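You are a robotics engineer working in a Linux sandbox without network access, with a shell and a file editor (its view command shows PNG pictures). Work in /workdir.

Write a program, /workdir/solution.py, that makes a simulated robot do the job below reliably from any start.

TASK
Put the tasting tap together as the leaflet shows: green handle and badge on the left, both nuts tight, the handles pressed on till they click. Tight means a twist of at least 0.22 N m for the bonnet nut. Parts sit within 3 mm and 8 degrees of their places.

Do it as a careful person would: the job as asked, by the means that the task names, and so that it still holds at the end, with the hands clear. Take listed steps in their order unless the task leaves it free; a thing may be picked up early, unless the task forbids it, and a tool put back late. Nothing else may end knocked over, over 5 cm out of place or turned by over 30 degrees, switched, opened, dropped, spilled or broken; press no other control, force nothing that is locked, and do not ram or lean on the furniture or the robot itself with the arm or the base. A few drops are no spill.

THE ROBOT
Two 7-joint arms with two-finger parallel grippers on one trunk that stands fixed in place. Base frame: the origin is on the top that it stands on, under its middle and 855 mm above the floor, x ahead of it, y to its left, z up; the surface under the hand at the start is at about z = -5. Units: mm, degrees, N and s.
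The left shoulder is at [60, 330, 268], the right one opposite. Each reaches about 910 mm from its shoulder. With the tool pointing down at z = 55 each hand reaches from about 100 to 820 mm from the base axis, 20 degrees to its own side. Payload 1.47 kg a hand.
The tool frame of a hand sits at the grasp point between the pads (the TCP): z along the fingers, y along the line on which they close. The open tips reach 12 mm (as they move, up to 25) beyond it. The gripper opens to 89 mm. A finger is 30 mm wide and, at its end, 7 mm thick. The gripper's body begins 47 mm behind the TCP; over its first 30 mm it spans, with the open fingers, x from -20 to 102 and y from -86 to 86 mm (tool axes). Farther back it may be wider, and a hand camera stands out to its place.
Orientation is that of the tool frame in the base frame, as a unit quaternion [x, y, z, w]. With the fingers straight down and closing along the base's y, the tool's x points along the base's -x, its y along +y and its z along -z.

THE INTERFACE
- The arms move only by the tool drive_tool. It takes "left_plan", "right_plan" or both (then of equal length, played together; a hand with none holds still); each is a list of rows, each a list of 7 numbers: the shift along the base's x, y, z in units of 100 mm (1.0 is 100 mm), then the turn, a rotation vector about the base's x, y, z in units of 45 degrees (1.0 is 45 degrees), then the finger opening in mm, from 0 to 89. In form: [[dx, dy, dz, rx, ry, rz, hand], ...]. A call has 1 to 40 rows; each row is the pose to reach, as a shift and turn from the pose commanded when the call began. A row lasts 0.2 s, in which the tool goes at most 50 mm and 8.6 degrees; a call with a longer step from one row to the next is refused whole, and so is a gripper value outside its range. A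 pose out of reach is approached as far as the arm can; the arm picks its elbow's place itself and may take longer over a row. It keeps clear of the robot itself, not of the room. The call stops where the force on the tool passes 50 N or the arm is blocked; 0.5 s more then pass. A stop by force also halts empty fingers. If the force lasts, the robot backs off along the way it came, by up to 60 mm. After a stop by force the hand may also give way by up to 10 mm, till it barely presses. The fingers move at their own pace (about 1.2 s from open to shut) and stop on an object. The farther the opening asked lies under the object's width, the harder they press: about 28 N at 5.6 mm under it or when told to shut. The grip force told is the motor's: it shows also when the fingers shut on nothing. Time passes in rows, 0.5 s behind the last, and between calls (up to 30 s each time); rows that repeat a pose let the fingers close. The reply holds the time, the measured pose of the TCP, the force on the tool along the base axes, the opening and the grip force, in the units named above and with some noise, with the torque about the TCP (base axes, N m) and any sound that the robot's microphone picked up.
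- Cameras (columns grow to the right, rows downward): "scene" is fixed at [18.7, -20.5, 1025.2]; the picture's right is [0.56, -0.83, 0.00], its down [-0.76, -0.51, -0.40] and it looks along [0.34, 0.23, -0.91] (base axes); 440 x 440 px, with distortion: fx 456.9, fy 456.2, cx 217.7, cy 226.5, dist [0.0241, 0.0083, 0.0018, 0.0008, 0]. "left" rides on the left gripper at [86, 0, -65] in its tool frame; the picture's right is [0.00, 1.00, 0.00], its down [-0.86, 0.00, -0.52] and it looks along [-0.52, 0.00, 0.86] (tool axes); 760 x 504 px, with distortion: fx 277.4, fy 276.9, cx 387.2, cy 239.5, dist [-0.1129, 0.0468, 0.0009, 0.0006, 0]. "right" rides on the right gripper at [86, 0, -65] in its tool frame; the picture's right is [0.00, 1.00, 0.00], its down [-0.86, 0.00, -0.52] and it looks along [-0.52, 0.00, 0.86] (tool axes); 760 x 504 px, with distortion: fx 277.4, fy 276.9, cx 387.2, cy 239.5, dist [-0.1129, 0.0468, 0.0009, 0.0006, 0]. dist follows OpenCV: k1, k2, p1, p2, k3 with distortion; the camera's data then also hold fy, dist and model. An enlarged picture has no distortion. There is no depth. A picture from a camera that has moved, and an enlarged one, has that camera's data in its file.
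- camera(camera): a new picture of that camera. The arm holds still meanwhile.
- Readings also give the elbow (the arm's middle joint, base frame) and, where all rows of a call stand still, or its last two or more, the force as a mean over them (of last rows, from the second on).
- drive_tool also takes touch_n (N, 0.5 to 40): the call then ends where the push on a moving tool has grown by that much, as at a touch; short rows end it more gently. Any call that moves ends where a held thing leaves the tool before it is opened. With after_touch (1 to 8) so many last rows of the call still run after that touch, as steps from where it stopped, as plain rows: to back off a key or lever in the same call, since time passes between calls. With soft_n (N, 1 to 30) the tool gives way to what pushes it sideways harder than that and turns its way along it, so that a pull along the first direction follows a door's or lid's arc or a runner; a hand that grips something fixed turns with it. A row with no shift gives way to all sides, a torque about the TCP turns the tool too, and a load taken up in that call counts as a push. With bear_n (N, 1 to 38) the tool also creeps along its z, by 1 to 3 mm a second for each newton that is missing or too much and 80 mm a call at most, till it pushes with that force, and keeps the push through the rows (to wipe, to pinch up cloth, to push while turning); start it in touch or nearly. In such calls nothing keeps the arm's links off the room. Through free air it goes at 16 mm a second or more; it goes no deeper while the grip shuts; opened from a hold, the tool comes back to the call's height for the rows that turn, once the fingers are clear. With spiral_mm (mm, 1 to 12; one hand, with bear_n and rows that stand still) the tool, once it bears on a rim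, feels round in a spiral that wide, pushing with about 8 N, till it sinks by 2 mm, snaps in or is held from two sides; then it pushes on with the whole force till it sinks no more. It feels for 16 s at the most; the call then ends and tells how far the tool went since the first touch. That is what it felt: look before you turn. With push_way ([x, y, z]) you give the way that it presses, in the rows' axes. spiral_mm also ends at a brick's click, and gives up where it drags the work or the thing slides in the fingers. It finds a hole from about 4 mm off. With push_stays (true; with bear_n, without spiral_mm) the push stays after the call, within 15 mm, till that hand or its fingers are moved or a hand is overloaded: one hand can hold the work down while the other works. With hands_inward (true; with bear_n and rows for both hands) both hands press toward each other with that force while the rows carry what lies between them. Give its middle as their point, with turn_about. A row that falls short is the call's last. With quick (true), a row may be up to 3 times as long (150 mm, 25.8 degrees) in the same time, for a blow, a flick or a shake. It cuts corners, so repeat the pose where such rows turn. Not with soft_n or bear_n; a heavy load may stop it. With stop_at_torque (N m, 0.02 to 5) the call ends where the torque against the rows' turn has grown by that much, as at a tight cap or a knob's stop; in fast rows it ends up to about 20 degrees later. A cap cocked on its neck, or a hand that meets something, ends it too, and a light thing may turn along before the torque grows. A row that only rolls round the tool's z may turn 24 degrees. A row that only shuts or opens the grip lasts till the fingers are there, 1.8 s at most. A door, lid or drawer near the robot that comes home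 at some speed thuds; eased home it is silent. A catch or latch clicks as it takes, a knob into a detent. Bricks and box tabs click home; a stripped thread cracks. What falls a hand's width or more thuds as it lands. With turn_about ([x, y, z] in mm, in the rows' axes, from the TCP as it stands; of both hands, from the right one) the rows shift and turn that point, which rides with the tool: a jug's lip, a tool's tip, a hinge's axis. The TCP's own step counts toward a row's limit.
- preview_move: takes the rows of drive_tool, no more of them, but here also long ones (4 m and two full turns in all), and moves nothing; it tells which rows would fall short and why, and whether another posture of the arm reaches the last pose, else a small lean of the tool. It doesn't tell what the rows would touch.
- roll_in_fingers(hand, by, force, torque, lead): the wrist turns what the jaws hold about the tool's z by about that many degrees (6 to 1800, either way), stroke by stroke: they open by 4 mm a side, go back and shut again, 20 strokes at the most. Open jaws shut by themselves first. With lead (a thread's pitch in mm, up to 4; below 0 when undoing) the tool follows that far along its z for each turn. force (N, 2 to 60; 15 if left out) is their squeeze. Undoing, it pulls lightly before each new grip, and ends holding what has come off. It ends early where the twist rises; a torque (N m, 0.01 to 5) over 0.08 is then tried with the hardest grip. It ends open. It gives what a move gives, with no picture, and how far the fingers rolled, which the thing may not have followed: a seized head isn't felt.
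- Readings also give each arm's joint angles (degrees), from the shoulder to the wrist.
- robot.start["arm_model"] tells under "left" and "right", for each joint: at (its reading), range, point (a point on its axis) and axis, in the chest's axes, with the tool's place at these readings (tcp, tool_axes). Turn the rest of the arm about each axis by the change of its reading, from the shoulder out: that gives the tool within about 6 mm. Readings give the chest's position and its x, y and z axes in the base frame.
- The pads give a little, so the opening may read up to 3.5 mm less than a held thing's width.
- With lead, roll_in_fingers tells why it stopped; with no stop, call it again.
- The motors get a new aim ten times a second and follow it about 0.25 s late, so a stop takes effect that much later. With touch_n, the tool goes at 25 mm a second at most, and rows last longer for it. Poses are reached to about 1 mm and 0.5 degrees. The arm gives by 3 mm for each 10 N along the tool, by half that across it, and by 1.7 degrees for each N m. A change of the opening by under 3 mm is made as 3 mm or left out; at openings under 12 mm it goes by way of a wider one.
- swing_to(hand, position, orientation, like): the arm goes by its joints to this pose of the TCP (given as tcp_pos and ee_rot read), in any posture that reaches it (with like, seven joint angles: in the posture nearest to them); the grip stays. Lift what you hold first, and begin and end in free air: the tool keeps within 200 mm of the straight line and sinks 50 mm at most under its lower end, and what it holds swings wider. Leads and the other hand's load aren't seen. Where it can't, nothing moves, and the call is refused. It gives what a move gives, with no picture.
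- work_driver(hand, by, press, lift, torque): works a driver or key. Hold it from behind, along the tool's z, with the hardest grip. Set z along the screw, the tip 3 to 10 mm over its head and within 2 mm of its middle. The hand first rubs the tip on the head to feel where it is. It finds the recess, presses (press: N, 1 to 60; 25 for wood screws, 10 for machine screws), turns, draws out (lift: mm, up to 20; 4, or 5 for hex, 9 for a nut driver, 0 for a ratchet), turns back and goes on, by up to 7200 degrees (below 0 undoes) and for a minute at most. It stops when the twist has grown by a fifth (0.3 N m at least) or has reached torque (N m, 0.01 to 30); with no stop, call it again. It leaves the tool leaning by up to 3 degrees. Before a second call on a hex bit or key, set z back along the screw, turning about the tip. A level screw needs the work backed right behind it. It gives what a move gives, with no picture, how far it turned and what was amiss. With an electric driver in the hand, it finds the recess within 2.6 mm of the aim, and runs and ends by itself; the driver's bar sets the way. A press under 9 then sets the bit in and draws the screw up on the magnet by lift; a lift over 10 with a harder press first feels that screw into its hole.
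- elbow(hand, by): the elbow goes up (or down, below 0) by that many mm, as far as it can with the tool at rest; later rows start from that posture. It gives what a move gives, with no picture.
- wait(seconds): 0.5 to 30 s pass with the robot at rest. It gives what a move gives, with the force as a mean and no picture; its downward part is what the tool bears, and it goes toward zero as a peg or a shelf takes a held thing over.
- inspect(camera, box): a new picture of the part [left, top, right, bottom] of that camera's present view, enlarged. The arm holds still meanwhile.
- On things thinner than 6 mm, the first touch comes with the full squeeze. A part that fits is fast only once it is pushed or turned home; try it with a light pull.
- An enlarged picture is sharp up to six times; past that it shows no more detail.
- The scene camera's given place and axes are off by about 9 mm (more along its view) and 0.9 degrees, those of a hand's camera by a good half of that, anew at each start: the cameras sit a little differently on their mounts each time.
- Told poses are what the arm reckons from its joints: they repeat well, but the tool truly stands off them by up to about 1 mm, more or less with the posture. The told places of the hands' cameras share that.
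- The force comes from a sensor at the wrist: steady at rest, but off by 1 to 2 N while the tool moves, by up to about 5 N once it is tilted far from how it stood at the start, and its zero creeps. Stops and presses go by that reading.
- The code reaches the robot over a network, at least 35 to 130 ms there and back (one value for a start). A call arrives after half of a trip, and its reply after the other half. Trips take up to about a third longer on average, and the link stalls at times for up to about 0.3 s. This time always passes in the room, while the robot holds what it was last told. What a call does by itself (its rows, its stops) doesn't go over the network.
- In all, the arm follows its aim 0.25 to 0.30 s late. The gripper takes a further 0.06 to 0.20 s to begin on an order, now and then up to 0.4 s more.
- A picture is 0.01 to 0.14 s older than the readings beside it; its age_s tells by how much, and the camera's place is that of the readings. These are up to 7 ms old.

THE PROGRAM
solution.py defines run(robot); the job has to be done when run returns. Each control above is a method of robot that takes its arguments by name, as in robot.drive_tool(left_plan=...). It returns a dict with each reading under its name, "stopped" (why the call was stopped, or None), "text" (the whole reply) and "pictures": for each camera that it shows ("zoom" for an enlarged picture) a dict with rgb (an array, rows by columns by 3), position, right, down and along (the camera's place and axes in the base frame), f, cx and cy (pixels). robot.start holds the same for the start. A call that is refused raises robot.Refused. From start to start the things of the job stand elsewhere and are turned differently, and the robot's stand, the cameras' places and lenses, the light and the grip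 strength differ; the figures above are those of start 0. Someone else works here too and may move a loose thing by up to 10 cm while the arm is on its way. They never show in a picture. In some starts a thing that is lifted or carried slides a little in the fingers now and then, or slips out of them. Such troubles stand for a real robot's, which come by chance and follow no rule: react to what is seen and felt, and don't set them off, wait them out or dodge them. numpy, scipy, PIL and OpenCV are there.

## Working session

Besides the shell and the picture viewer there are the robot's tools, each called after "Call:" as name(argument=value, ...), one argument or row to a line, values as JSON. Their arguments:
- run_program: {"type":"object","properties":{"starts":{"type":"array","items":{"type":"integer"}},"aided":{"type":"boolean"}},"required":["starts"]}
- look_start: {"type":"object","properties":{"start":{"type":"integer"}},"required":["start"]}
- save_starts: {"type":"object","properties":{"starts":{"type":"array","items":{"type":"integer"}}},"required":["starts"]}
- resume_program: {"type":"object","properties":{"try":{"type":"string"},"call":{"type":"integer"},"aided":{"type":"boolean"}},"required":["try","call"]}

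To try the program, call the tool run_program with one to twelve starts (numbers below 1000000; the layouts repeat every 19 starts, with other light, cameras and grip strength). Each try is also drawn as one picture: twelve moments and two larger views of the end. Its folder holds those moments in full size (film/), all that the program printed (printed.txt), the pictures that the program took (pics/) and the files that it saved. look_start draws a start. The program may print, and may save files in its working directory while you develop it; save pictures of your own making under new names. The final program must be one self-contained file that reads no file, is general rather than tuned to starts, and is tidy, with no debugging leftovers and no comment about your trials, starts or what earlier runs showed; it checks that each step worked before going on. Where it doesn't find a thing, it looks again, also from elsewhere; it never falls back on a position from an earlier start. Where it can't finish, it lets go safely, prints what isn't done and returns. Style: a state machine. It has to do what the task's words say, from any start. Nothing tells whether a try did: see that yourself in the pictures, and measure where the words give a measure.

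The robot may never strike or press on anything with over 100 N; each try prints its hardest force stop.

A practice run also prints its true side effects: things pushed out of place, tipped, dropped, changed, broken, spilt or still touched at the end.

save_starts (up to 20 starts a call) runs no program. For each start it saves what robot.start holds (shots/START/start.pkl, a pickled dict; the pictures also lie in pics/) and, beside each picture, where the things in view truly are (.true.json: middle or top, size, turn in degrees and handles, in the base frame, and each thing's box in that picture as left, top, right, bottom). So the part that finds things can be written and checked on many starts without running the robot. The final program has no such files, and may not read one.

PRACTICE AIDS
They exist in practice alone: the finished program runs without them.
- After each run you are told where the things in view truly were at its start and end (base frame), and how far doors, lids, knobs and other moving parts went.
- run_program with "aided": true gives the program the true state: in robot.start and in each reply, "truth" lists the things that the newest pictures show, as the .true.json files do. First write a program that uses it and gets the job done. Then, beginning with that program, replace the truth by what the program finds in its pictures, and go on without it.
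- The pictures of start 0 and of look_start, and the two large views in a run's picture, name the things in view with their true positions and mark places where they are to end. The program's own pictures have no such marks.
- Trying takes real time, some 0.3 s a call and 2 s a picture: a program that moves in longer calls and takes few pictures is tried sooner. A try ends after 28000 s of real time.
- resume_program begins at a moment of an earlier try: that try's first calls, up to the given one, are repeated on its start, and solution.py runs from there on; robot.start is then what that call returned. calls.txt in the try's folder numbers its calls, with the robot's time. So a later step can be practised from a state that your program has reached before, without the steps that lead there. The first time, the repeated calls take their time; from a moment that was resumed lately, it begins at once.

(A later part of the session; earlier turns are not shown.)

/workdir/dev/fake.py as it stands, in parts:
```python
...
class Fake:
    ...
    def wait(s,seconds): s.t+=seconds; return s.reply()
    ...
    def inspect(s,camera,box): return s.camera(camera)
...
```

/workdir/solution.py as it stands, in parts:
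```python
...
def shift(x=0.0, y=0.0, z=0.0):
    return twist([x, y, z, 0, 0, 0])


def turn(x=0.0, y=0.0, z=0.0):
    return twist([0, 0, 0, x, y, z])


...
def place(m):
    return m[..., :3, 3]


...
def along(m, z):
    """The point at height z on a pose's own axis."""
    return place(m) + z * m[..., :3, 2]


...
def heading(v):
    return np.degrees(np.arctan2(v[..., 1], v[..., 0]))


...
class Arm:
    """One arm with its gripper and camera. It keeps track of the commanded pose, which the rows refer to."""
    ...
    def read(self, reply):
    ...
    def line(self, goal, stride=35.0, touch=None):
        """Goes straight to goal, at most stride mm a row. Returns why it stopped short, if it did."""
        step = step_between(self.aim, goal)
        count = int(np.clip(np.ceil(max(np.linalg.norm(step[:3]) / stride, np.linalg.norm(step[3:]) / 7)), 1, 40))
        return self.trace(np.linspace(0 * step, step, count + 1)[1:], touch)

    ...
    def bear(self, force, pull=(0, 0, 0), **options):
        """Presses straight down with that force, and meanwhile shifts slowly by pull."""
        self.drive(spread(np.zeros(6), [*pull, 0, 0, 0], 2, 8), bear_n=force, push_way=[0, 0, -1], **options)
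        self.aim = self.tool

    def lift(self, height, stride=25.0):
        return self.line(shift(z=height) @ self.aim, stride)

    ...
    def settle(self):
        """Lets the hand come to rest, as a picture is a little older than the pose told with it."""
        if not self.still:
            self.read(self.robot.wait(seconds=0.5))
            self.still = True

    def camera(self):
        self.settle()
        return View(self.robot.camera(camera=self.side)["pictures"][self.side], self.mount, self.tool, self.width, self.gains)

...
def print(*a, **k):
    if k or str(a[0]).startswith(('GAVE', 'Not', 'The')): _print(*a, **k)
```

```bash
cd /workdir && cp dev/solution_027_11of12.py solution.py; python dev/drops.py 200 201 203 209 213 218 | cut -c1-230
```

```text
200 93 drip grid ok (-53,7,223) -> 115(-249,-0,-8 t0@165) 0.8 
200 140 drip grid ok (56,207,130) -> 165(28,192,34 t138@-160) 0.7 DRAG@167 HO@223
200 248 drip grid FAIL (63,266,131) ->  0 noway7
200 272 left lever FAIL  ->  0 noway9
200 285 right lever FAIL  ->  0 noway9
200 294 green badge FAIL  ->  0 noway9
200 303 white badge FAIL  ->  0 noway9
200 clean: []
201 91 drip grid ok (-20,72,198) -> 113(31,129,16 t10@68) 0.67 
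201 143 drip grid ok (37,262,129) ->  0 
201 192 drip grid ok (25,180,144) -> 217(14,181,43 t95@-159) 0.63 DRAG@218
201 325 right lever FAIL (-20,32,240) -> 349(-36,38,28 t91@-89) 0.66 DRAG@349 DRAG@406 gone DRAG@471 DRAG@525 DRAG@630 DRAG@655
201 761 green badge ok (97,-260,78) -> 785(105,-262,5 t56@-7) 0.8 
201 808 green badge FAIL (69,13,298) -> 844(49,-316,12 t69@-62) 0.57 DRAG@872 gone DRAG@928 reach DRAG@975 DRAG@1031 reach DRAG@1077 gone DRAG@1131 DRAG@1188 reach
201 1189 white badge FAIL  ->  0 DRAG@1196 reach DRAG@1203 reach DRAG@1210 reach DRAG@1218 reach DRAG@1225 reach DRAG@1232 reach DRAG@1240 reach DRAG@1247 reach DRAG@1254 reach
201 1281 green handle ok (19,-192,177) -> 1306(12,-176,9 t86@58) 0.79 SD
201 1353 green handle ok (-19,55,244) -> 1383(13,132,10 t68@112) 0.84 
201 clean: []
203 92 drip grid ok (-4,106,193) -> 138(-62,217,32 t139@-161) 0.71 DRAG@140 HO@184
203 209 drip grid ok (39,265,131) -> 233(65,273,1 t0@-160) 0.84 
203 257 drip grid ok (26,185,129) -> 316(12,182,38 t98@-160) 0.7 DRAG@323
203 432 right lever ok (-23,195,59) -> 457(-40,207,6 t90@145) 0.69 
203 545 right ring ok (-79,184,72) -> 579(-84,186,7 t45@-18) 0.85 
203 666 right nut ok (-68,-260,105) ->  0 
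203 718 green badge FAIL  ->  0 STOP DRAG@764 DRAG@784 DRAG@804 DRAG@824 DRAG@844 DRAG@864 DRAG@884
203 955 green handle ok (-6,-93,240) -> 991(-16,-126,8 t86@-53) 0.82 
203 1012 green handle ok (-12,-72,253) -> 1038(-25,-107,9 t86@-57) 0.69 SD STOP SD
203 1182 white handle FAIL (-43,-60,266) ->  0 nofind2 gone nofind
203 clean: ['badge']
209 95 drip grid FAIL (-58,21,243) -> 117(-185,49,11 t17@-171) 0.68 miss STOP2 block STOP2
209 311 right lever FAIL (-11,15,269) -> 335(5,19,18 t89@31) 0.68 DRAG@335 DRAG@409 DRAG@480 DRAG@553 gone DRAG@592 DRAG@633 STOP
209 647 left ring ok  ->  0 STOP2
209 744 green badge FAIL (91,-242,49) -> 760(130,-236,3 t87@111) 0.77 DRAG@765 DRAG@790 DRAG@819 DRAG@838 DRAG@855
209 864 white badge ok  ->  0 block2 SD2 noput
209 985 white badge FAIL (58,-165,85) -> 1008(121,-166,4 t89@121) 0.8 DRAG@1008 DRAG@1024 DRAG@1042 DRAG@1058 DRAG@1074 DRAG@1092 miss
209 1151 green handle ok (-1,-265,52) ->  0 
209 1186 green handle ok (-0,-251,99) -> 1202(6,-246,8 t85@25) 0.82 
209 clean: []
213 91 drip grid ok (-15,86,199) -> 113(-103,198,11 t16@-177) 0.67 
213 141 drip grid ok (25,247,129) -> 168(-12,277,89 t97@36) 0.65 DRAG@172 gone DRAG@305 gone DRAG@388 HO@437
213 462 drip grid ok (85,175,131) -> 488(29,178,37 t166@163) 0.72 STOP HO@525
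213 589 right lever ok  ->  0 DRAG@612 DRAG@644
213 680 right lever ok (-14,202,76) -> 704(-23,223,6 t90@108) 0.64 SD
213 816 right ring ok (-100,287,101) -> 839(-126,318,2 t1@36) 0.74 
213 933 right nut ok (-51,-337,47) ->  0 
213 1010 green badge ok (84,-206,187) -> 1033(78,-427,0 t90@156) 0.81 DRAG@1039 gone DRAG@1060 SD
213 1135 green badge ok (79,-85,193) -> 1194(152,-148,45 t120@118) 0.66 SD noplace SD noplace SD
213 1286 white badge ok  ->  0 SD
213 1347 white badge FAIL (59,-82,218) -> 1373(30,-212,4 t88@97) 0.74 DRAG@1374 DRAG@1396 DRAG@1420 SD
213 1519 green handle ok (-7,-252,88) -> 1544(-7,-250,8 t85@50) 0.75 SD
213 1594 green handle ok (-12,-107,206) -> 1619(-13,-114,8 t33@-87) 0.68 
213 1686 white handle FAIL (-18,-49,255) ->  0 nofind gone nofind2
213 clean: []
218 96 drip grid ok (86,221,90) -> 119(86,221,1 t0@114) 0.78 
218 144 drip grid ok (65,238,144) -> 172(36,217,42 t97@39) 0.64 DRAG@176
218 223 drip grid ok (54,229,174) -> 248(74,277,1 t1@176) 0.77 
218 345 right lever FAIL (-37,-4,227) -> 384(-7,13,18 t90@-49) 0.75 DRAG@384 reach DRAG@475 reach DRAG@486 gone2 DRAG@765 reach DRAG@823 reach
218 915 green badge FAIL (73,-108,223) -> 938(60,-116,15 t88@117) 0.72 DRAG@942 noway DRAG@970 DRAG@995 DRAG@1014 SD block
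218 1111 white badge FAIL (80,-99,210) -> 1134(134,-95,6 t91@-126) 0.81 DRAG@1134 DRAG@1155 gone DRAG@1177 block4
218 1312 green handle ok (3,-90,191) ->  0 
218 1360 green handle ok (22,-108,181) -> 1385(15,-121,40 t110@-78) 0.77 
218 clean: []
```

```bash
cd /workdir && cat dev/lc.sh; for x in "209 1008 1075" "213 1373 1432" "203 722 800"; do set -- $x; awk -v a=$2 -v b=$3 '{n=substr($1,2)+0} n>=a&&n<=b' runs/028_start$1/log.txt | grep -E "bear_n|touch_n|seen BADGE_white.*tilt [5-9]|TROUBLE|stopped|seen BADGE_green.*s0.[7-9]" | grep -v "seen BADGE_green (1[23].\..,-2[23]" | sed -E 's/ q \[[^]]*\]//; s/ +/ /g; s/\{.touch_n.: 3\}//;s/stopped: the push on the tool grew/touch/' | cut -c1-170; echo; done
```

```text
# lc.sh START FROMCALL TOCALL [width]: compact log by call numbers, without the finder's fits
f=$(ls -d /workdir/runs/*_start$1 | tail -1)/log.txt
awk -v a=$2 -v b=$3 '{n=substr($1,2)+0} /STATE/{st=$4} n>=a&&n<=b&&!(st=="find"&&$3=="fit"&&ENVIRON["FITS"]=="")' $f | sed -E 's/head pan, tilt: \[[^]]*\]//; s/stopped in row [0-9]+ \([a-z]* hand\): the force on the tool changed.*/TOUCH/; s/; the commanded pose is now the measured one//; s/ +/ /g; s/tilt /t/; s/ [0-9]+s\]/]/; s/\{.touch_n.: ([0-9]+)\}/T/; s/STATE //; s/\[ /[/g; s/ \]/]/g; s/ moved//; s/ F \[-?0\.[0-9]? -?0\.[0-9]? -?0\.[0-9]?\]//' | if [ -n "$Q" ]; then cat; else sed -E "s/ q \[[^]]*\]//"; fi | cut -c1-${4:-150}
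[1008 1850s] seen BADGE_white (121.3,-166.4,4.8 tilt 89.1@121 x@63) R s0.80
[1012 1871s] drive r (105.8,-131.0,45.5 tilt 35.1@-74 x@56) F [1.6 0.1 0.4] w 0.0  head pan, tilt: [21.9, 58.3] | hardest press of base, trunk or arm so far: 34 N | stops
[1013 1873s] drive r (106.1,-131.4,35.6 tilt 35.0@-74 x@56) F [ 1. -1.3 2.9] w 0.0  head pan, tilt: [21.9, 58.3] | hardest press of base, trunk or arm so far: 34 N | stop
[1014 1876s] drive r (89.1,-123.1,35.9 tilt 34.8@-74 x@56) F [ 2.5 -2.7 6.3] w 0.0 {'bear_n': 5, 'push_way': [0, 0, -1]} head pan, tilt: [21.9, 58.3] | hardest press of b
[1024 1885s] seen BADGE_white (121.1,-166.0,5.7 tilt 88.6@120 x@58) R s0.78
[1029 1906s] drive r (94.9,-131.4,47.3 tilt 35.0@-94 x@-43) F [1.6 0.2 0.2] w 0.0  head pan, tilt: [21.9, 58.3] | hardest press of base, trunk or arm so far: 34 N | stops
[1030 1909s] drive r (94.9,-131.5,35.7 tilt 35.0@-94 x@-43) F [1.4 0.1 0.8] w 0.0  head pan, tilt: [21.9, 58.3] | hardest press of base, trunk or arm so far: 34 N | stops
[1031 1912s] drive r (76.6,-132.0,35.6 tilt 35.0@-95 x@-43) F [ 3. -2. 5.7] w 0.0 {'bear_n': 5, 'push_way': [0, 0, -1]} head pan, tilt: [21.9, 58.3] | hardest press of ba
[1042 1922s] seen BADGE_white (121.0,-166.0,6.7 tilt 88.9@120 x@49) A s0.74
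[1046 1941s] drive r (106.1,-130.5,48.2 tilt 34.8@-74 x@56) F [1.4 0. 0.4] w 0.0  head pan, tilt: [21.9, 58.3] | hardest press of base, trunk or arm so far: 34 N | stops 
[1047 1943s] drive r (106.3,-130.6,35.5 tilt 34.8@-74 x@56) F [1.8 0.2 0.9] w 0.0  head pan, tilt: [21.9, 58.3] | hardest press of base, trunk or arm so far: 34 N | stops
[1048 1946s] drive r (87.8,-129.9,35.6 tilt 34.7@-74 x@56) F [ 3.1 -1.3 4.9] w 0.0 {'bear_n': 5, 'push_way': [0, 0, -1]} head pan, tilt: [21.9, 58.3] | hardest press of b
[1058 1955s] seen BADGE_white (120.9,-166.2,6.2 tilt 88.7@120 x@51) A s0.73
[1062 1970s] drive r (96.8,-135.3,48.8 tilt 34.8@-53 x@-3) F [1.5 0.3 0.4] w 0.0  head pan, tilt: [21.9, 58.3] | hardest press of base, trunk or arm so far: 34 N | stops 
[1063 1972s] drive r (97.2,-135.6,35.5 tilt 34.9@-54 x@-3) F [1.4 0.3 0.7] w 0.0  head pan, tilt: [21.9, 58.3] | hardest press of base, trunk or arm so far: 34 N | stops 
[1064 1975s] drive r (79.8,-128.1,35.7 tilt 34.7@-54 x@-3) F [ 2.7 -3.4 7.7] w 0.0 {'bear_n': 5, 'push_way': [0, 0, -1]} head pan, tilt: [21.9, 58.3] | hardest press of b
[1074 1985s] seen BADGE_white (119.5,-165.5,6.2 tilt 91.3@120 x@-7) R s0.84

[1373 2395s] seen BADGE_white (30.8,-212.5,4.7 tilt 88.0@97 x@69) R s0.74
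[1378 2420s] drive r (33.3,-176.3,41.8 tilt 35.0@-33 x@-123) F [-0.1 1.2 0.3] w 0.0  stops so far: 2
[1379 2422s] drive r (33.1,-176.6,31.0 tilt 35.0@-33 x@-123) F [-0.1 1.1 0. ] w 0.0  stops so far: 2 | stopped in row 7 (right hand): the force on the tool changed by as 
[1380 2428s] drive r (66.0,-213.2,23.0 tilt 35.4@-33 x@-123) F [-3. 1.9 3.6] w 0.0 {'bear_n': 5, 'push_way': [0, 0, -1]} stops so far: 2
[1390 2436s] seen BADGE_white (51.9,-204.5,3.3 tilt 75.3@125 x@130) A s0.72
[1396 2449s] seen BADGE_white (28.8,-211.9,4.4 tilt 89.8@92 x@23) A s0.79
[1401 2463s] drive r (37.5,-169.1,43.3 tilt 15.1@-134 x@1) F [0.2 0.7 0.3] w 0.0  stops so far: 2
[1402 2465s] drive r (37.5,-169.0,35.7 tilt 15.1@-134 x@1) F [0.1 0.9 0. ] w 0.0  stops so far: 2 | stopped in row 6 (right hand): the force on the tool changed by as muc
[1403 2471s] drive r (53.2,-213.5,27.6 tilt 15.2@-132 x@1) F [-2.4 4.9 4.7] w 0.0 {'bear_n': 5, 'push_way': [0, 0, -1]} stops so far: 2
[1414 2480s] seen BADGE_white (29.0,-212.1,4.7 tilt 76.0@89 x@124) A s0.74
[1420 2496s] seen BADGE_white (29.6,-212.5,3.8 tilt 89.0@92 x@55) A s0.69
[1425 2511s] drive r (27.5,-171.4,41.6 tilt 15.0@-73 x@17) F [0.5 1.2 0. ] w 0.0  stops so far: 2
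[1426 2513s] drive r (27.2,-171.0,33.1 tilt 14.9@-73 x@17) F [0.3 0.8 0.8] w 0.0  stops so far: 2 | stopped in row 6 (right hand): the force on the tool changed by as muc
[1427 2519s] drive r (43.9,-218.7,29.4 tilt 15.0@-73 x@17) F [-0.1 1.4 2.1] w 0.0 {'bear_n': 5, 'push_way': [0, 0, -1]} stops so far: 2

[722 1158s] seen BADGE_green (89.9,-255.3,-0.3 tilt 0.1@-172 x@-0) H s0.72
[730 1165s] seen BADGE_green (89.5,-254.5,-0.5 tilt 0.2@-149 x@-0) H s0.87
[731 1168s] drive r (89.5,-257.3,93.7 tilt 12.0@-90 x@-90) F [-0.3 0.6 0.5] w 28.4 {'touch_n': 5} 
[733 1169s] seen BADGE_green (89.8,-253.9,-0.6 tilt 0.1@-145 x@-2) H s0.77
[734 1171s] drive r (89.6,-257.1,58.0 tilt 12.0@-92 x@-91) F [-0.3 0.3 0.2] w 28.4 {'touch_n': 5} 
[741 1180s] swing r (112.8,-126.2,214.8 tilt 11.9@-90 x@-90) F [-0.1 -1.1 0.5] w 0.0 dq 25 heard: thud, thud | stopped (right hand): the held thing left the tool; the com
[741 1180s] TROUBLE carry green badge Trouble('the right arm stopped on its way (stopped (right hand): the held thing left the tool; the commanded pose is now the measure
[752 1199s] TROUBLE check green badge Trouble("the green badge isn't on its seat")
[769 1233s] drive r (72.2,-120.3,45.3 tilt 15.0@-75 x@151) F [-0.5 0.6 0.3] w 0.0  
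[770 1235s] drive r (72.5,-120.4,34.7 tilt 15.0@-75 x@151) F [-0.6 0.3 0.9] w 0.0  stopped in row 7 (right hand): the force on the tool changed by as much as was asked; t
[771 1238s] drive r (57.9,-131.6,34.6 tilt 15.1@-76 x@151) F [1.4 1.1 5.3] w 0.0 {'bear_n': 5, 'push_way': [0, 0, -1]} 
[781 1250s] seen BADGE_green (46.0,-150.0,5.9 tilt 88.8@33 x@61) R s0.80
[789 1274s] drive r (72.6,-120.8,46.3 tilt 15.2@-75 x@-29) F [-0.3 0.6 0.3] w 0.0  
[790 1277s] drive r (72.6,-121.4,35.0 tilt 15.2@-75 x@-29) F [-0.5 0.5 0.3] w 0.0  stopped in row 7 (right hand): the force on the tool changed by as much as was asked; t
[791 1280s] drive r (58.7,-131.6,34.7 tilt 15.2@-77 x@-29) F [2.6 0.8 6.2] w 0.0 {'bear_n': 5, 'push_way': [0, 0, -1]} 
```

```bash
cd /workdir; cat src/p[0-3]*.py > solution.py; cat >> solution.py <<'E'
def run(robot):
    np.set_printoptions(precision=1, suppress=True)
    s = dict(robot.start); s["pictures"] = robot.camera(camera="right")["pictures"]
    arm = Arm.__new__(Arm); arm.robot, arm.side, arm.sounds = robot, "right", ""; arm.read(robot.wait(seconds=0.5)); arm.aim, arm.opening = arm.tool, 0
    tip = along(arm.tool, 24.3); h = heading(arm.tool[:3, 0]); arm.lift(10)
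    for lean, f in ((0, 5), (0, 15), (12, 8), (-12, 8)):
        m = shift(*tip) @ shift(z=5) @ turn(z=h) @ turn(x=180) @ turn(y=lean) @ shift(15 * np.sign(lean), 0, -24.3)
        arm.line(m, 10); robot.camera(camera="right"); arm.line(shift(z=-22) @ m, 2, touch=3); a = place(arm.tool)
        arm.bear(f, (0, -8, 0)); print(lean, f, a, place(arm.tool) - a, arm.force); arm.settle(); print('  rest', arm.force)
        arm.lift(12); arm.line(m, 10); arm.settle(); robot.inspect(camera="right", box=[290, 130, 480, 256])
E
```

```text
(no output)
```

Call:
resume_program(
  try="028_start213",
  call=1425,
  aided=true,
)

```text
start 213: the program ran to its end; ended at 2556 s after 39 calls; force stops 0; side effects: tap handle wheat is still touched; picture: runs/029_start213/film.png
truly, at the start (base frame, mm): drip grid middle [471.0, 302.0, 20.0], turned -87.0 degrees; tap lever middle [368.0, 352.0, 42.0], turned -87.0 degrees; seal ring middle [283.0, 348.0, 20.0], turned -87.0 degrees; tap badge middle [495.0, -177.0, 37.0], turned -87.0 degrees; tap lever middle [372.0, 262.0, 42.0], turned -87.0 degrees; seal ring middle [288.0, 258.0, 20.0], turned -87.0 degrees; tap badge middle [491.0, -92.0, 37.0], turned -87.0 degrees; bonnet nut middle [296.0, -102.0, 15.0], turned -87.0 degrees; tap handle middle [396.0, -182.0, 47.0], turned -87.0 degrees; bonnet nut middle [365.0, -274.0, 13.0], turned -164.0 degrees; tap handle middle [391.0, -97.0, 47.0], turned -87.0 degrees; tap tower middle [392.0, 73.0, 107.0], turned -87.0 degrees; crown cap middle [445.0, -396.0, 269.0], turned -73.0 degrees; blue work board middle [387.0, 73.0, 13.0], turned -87.0 degrees; crown cap middle [542.0, -383.0, 269.0], turned -49.0 degrees; right curtain middle [173.0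, 666.0, 355.0], slid to 644.6 (shut 0.0, open 806.0)
truly, at the end (base frame, mm): drip grid middle [336.0, 69.0, 32.0], turned -87.0 degrees; tap lever middle [359.0, 129.0, 202.0], turned -135.0 degrees; seal ring middle [366.0, 13.0, 200.0], turned -152.0 degrees; tap badge middle [451.0, 103.0, 227.0], turned -85.0 degrees; tap lever middle [365.0, 13.0, 202.0], turned -110.0 degrees; seal ring middle [359.0, 129.0, 200.0], turned -70.0 degrees; tap badge middle [431.0, -105.0, 9.0], turned 5.0 degrees; bonnet nut middle [359.0, 129.0, 203.0], turned -27.0 degrees; tap handle middle [396.0, -182.0, 47.0], turned -87.0 degrees; bonnet nut middle [365.0, 13.0, 203.0], turned -59.0 degrees; tap handle middle [387.0, -98.0, 47.0], turned -112.0 degrees; tap tower middle [392.0, 73.0, 107.0], turned -87.0 degrees; blue work board middle [387.0, 73.0, 13.0], turned -87.0 degrees; beer bottle middle [445.0, -400.0, 133.0], turned -73.0 degrees; beer bottle middle [542.0, -383.0, 133.0], turned -49.0 degrees; wheat beer can middle [337.0, -453.0, 79.0], turned -99.0 degrees
truly, parts that move: right curtain slides from 0 (shut) to 806 (open) mm: 644.6 at the start, 644.6 to 644.6 on the way, 644.6 at the end; ring pull turns from 0 (shut) to 85 (open) degrees: -0 at the start, -0 to -0 on the way, -0 at the end
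0 5 [427.6 -90.3  36.9] [-0.2 -4.9 -0.2] [-0.4  4.   5.7]
  rest [-0.7  3.9  5.8]
0 15 [427.4 -89.6  36.7] [ 1.  -1.3 -0.2] [-4.4  7.8 13.5]
  rest [-4.2  7.4 13.6]
12 8 [436.2 -86.3  39.1] [ 0.8 -3.7  0.2] [-1.3  5.1  8.1]
  rest [-1.2  4.9  8.1]
-12 8 [417.8 -93.   48.4] [ 1.3 -4.  -9.6] [0.6 5.3 7.4]
  rest [0.5 5.4 7.5]
```

```bash
cd /workdir && cp dev/solution_027_11of12.py solution.py; C='s/head pan[^|]*\|?//; s/\| *stops so far: [0-9]+//; s/stops so far: [0-9]+//; s/hardest press of base, trunk or arm so far/PRESS/'; Q=1 sh dev/lc.sh 200 243 262 210 | sed -E "$C"; echo; Q=1 sh dev/lc.sh 209 117 262 300 | grep -E "^\[[0-9]+\] (drive|swing|TROUB|REFUS|appr|grasp|seen GRID)" | sed -E "$C" | awk '/PRESS/&&!f{f=NR} {L[NR]=$0} END{for(i=f-9;i<f+7;i++)print L[i]}' | cut -c1-230; echo; grep -n -m1 -B8 -E "force on the tool (passed|rose|was)|passes|over 50|exceed" runs/028_start201/log.txt | sed -E "$C" | cut -c1-220
```

```text
[243] drive r (-117.2,0.1,132.3 t12.3@-179 x@180) q [46 7 20 127 -20 43 -99] w 7.9 
[243] insert drip grid
[244] drive r (-117.1,-0.7,462.3 t12.3@-180 x@180) q [46 2 23 78 -12 96 -112] w 7.9 
[245] swing r (-39.6,-199.9,409.6 t0.3@19 x@90) q [36 -17 1 104 0 93 -53] w 7.9 dq 1 
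[246] swing r (119.9,-61.1,310.6 t61.5@146 x@50) q [41 21 22 94 -69 87 36] F [-0.1 -0.9 -1.4] w 7.9 dq 0 
[247] swing r (22.4,252.2,171.6 t85.7@-160 x@16) q [47 59 41 83 -136 80 126] F [1.2 -2. -1.3] w 7.9 dq 2 
[248] drive r (23.0,252.4,142.9 t85.7@-160 x@14) q [48 62 39 81 -137 80 128] F [1.1 -1.8 -1.] w 7.9 
[248] DROP drip grid (63.2,266.7,131.1 t98.2@-160 x@22)
[249] drive r (22.4,251.3,142.2 t85.6@-160 x@17) q [48 62 39 82 -137 80 128] F [1.2 -2. -1.] w 22.0 heard: thud
[250] drive r (22.4,251.3,142.1 t85.6@-160 x@17) q [48 62 39 82 -137 80 128] F [1.4 -1.8 -1.] w 0.0 
[250] TROUBLE insert drip grid Trouble('dropped drip grid')
[250] recover drip grid
[251] drive r (22.7,251.3,156.7 t85.6@-160 x@16) q [48 60 40 83 -136 80 127] F [1.1 -2.3 -0.8] w 0.0 
[252] drive r (21.8,251.5,216.6 t85.5@-160 x@17) q [46 54 42 84 -132 78 123] F [1.4 -2.1 -0.6] w 0.0 
[253] drive r (22.0,251.6,217.1 t85.6@-160 x@17) q [46 54 42 84 -132 78 123] F [1.3 -2.1 -0.7] w 40.0 
[253] check drip grid
[255] fit GRID (-55.5,-0.0,12.0 t0.0@-113 x@0) [0. 0. 0.] e0.00 c0.00 s-0.30
[255] fit GRID (-55.5,-0.0,12.0 t0.0@-113 x@0) [0. 0. 0.] e0.00 c0.00 s-0.30
[255] TROUBLE check drip grid Trouble("the drip grid isn't on its seat")
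[255] cpu 15
[255] recover drip grid
[256] drive r (22.5,251.5,231.7 t85.6@-160 x@17) q [45 53 44 84 -132 78 121] F [1.2 -2.3 -0.5] w 40.0 
[257] drive r (22.5,251.5,261.5 t85.5@-160 x@17) q [44 50 45 84 -130 77 118] F [2. -2.4 -0.7] w 40.0 
[258] drive r (22.5,251.7,261.9 t85.6@-160 x@17) q [44 50 45 84 -130 77 118] F [1.4 -2. -1.1] w 40.0 
[258] find drip grid
[258] TROUBLE find drip grid Trouble('the right arm finds no way to its lookout')
[258] cpu 6
[258] recover drip grid
[259] drive r (22.4,251.8,276.9 t85.6@-160 x@16) q [44 49 45 84 -129 76 117] F [1.3 -2.3 -0.7] w 40.0 
[260] drive r (22.3,251.8,276.6 t85.6@-160 x@17) q [44 49 45 84 -129 76 117] F [1.1 -2.2 -0.7] w 40.0 
[260] find drip grid
[260] TROUBLE find drip grid Trouble('the right arm finds no way to its lookout')
[260] cpu 5
[260] recover drip grid
[261] drive r (22.2,251.7,292.4 t85.6@-160 x@17) q [43 48 46 84 -128 76 116] F [1.2 -2. -0.6] w 40.0 
[262] drive r (22.0,251.8,291.6 t85.6@-160 x@17) q [43 48 46 84 -128 76 116] F [1.1 -1.9 -0.6] w 40.0 
[262] find drip grid
[262] TROUBLE find drip grid Trouble('the right arm finds no way to its lookout')
[262] cpu 5
[262] recover drip grid











[117] seen GRID (-185.0,49.5,11.8 t17.2@-171 x@-175) A s0.68
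[119] approach drip grid
[120] drive r (20.1,-279.9,400.0 t0.0@89 x@-90) q [35 -13 -1 101 0 92 120] w 27.6 
[121] swing r (-179.8,47.2,215.0 t1.6@-134 x@5) q [35 22 51 99 -19 67 82] w 27.6 dq 0 
[122] drive r (-179.8,47.8,125.0 t1.6@-134 x@5) q [38 28 46 106 -25 55 86] w 27.6 
[122] grasp drip grid

541-[525 847s] STATE drag right lever
542-[526 854s]     drive l (19.6,249.8,400.1 tilt 0.1@-138 x@90) q [ -3 -31   1 117   1  94  94] F [ 0.6 -0.7 -0.6] w 0.0   
543-[527 856s]     drive l (19.9,249.8,460.5 tilt 0.1@-138 x@90) q [ -4 -26   1 103   1 103  94] F [ 0.4 -0.3 -0.2] w 0.0   
544-[528 859s]     swing l (-60.1,-4.9,450.3 tilt 34.9@163 x@-107) q [ 55 -40   3 126 -25  70 -39] F [ 1.2 -0.1  0.1] w 0.0  dq 0 
545-[529 862s]     drive l (-60.0,-5.7,90.2 tilt 35.0@163 x@-107) q [ 22 -13  24 161 -83  15  26] F [ 0.8 -0.1  0. ] w 0.0   
546-[530 864s]     drive l (-43.5,-10.2,65.3 tilt 34.9@163 x@-107) q [ 21  -4  24 156 -98  18  39] F [ 0.9 -0.1  0.4] w 0.0 {'touch_n': 3}  
547-[531 866s]     drive l (-43.1,-11.3,59.7 tilt 34.9@163 x@-107) q [  21   -2   24  155 -101   19   41] F [ 0.9 -1.3  0.4] w 0.0 {'touch_n': 3}   stopped in row 6 (left hand): the force on the tool changed by as much a
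548-[532 872s]     drive l (-92.3,-7.3,93.0 tilt 35.5@163 x@-107) q [ 28 -18  25 165 -75  17  24] F [ 2.  -4.3  7.7] w 0.0 {'bear_n': 5, 'push_way': [0, 0, -1]}  
549:[533 874s]     drive l (-82.8,-7.7,90.8 tilt 37.5@165 x@-106) q [ 26 -16  28 163 -81  19  31] F [1.7 0.6 3.9] w 0.0    , the hardest at 55 N | stopped in row 6 (left hand): the force on the tool passed its limit at 5
```

```bash
cd /workdir && ls && ls src && wc -l src/* && cat build.sh
```

```text
__pycache__
build.sh
dev
mont.py
pics
runs
shots
solution.py
src
start0
tab.py
p0_geom.py
p1_kit.py
p2_vision.py
p3_arm.py
p4_plan.py
p5_find.py
p6_job.py
  187 src/p0_geom.py
  215 src/p1_kit.py
  200 src/p2_vision.py
  182 src/p3_arm.py
  282 src/p4_plan.py
  214 src/p5_find.py
  509 src/p6_job.py
 1789 total
#!/bin/sh
# build.sh            -> final program;  build.sh dbg [extra.py] -> with logging shim
cd /workdir
cat src/p*.py > solution.py
if [ "$1" = dbg ]; then cat dev/shim.py >> solution.py; [ -n "$2" ] && cat dev/$2 >> solution.py; fi
python -m py_compile solution.py && wc -l solution.py
```

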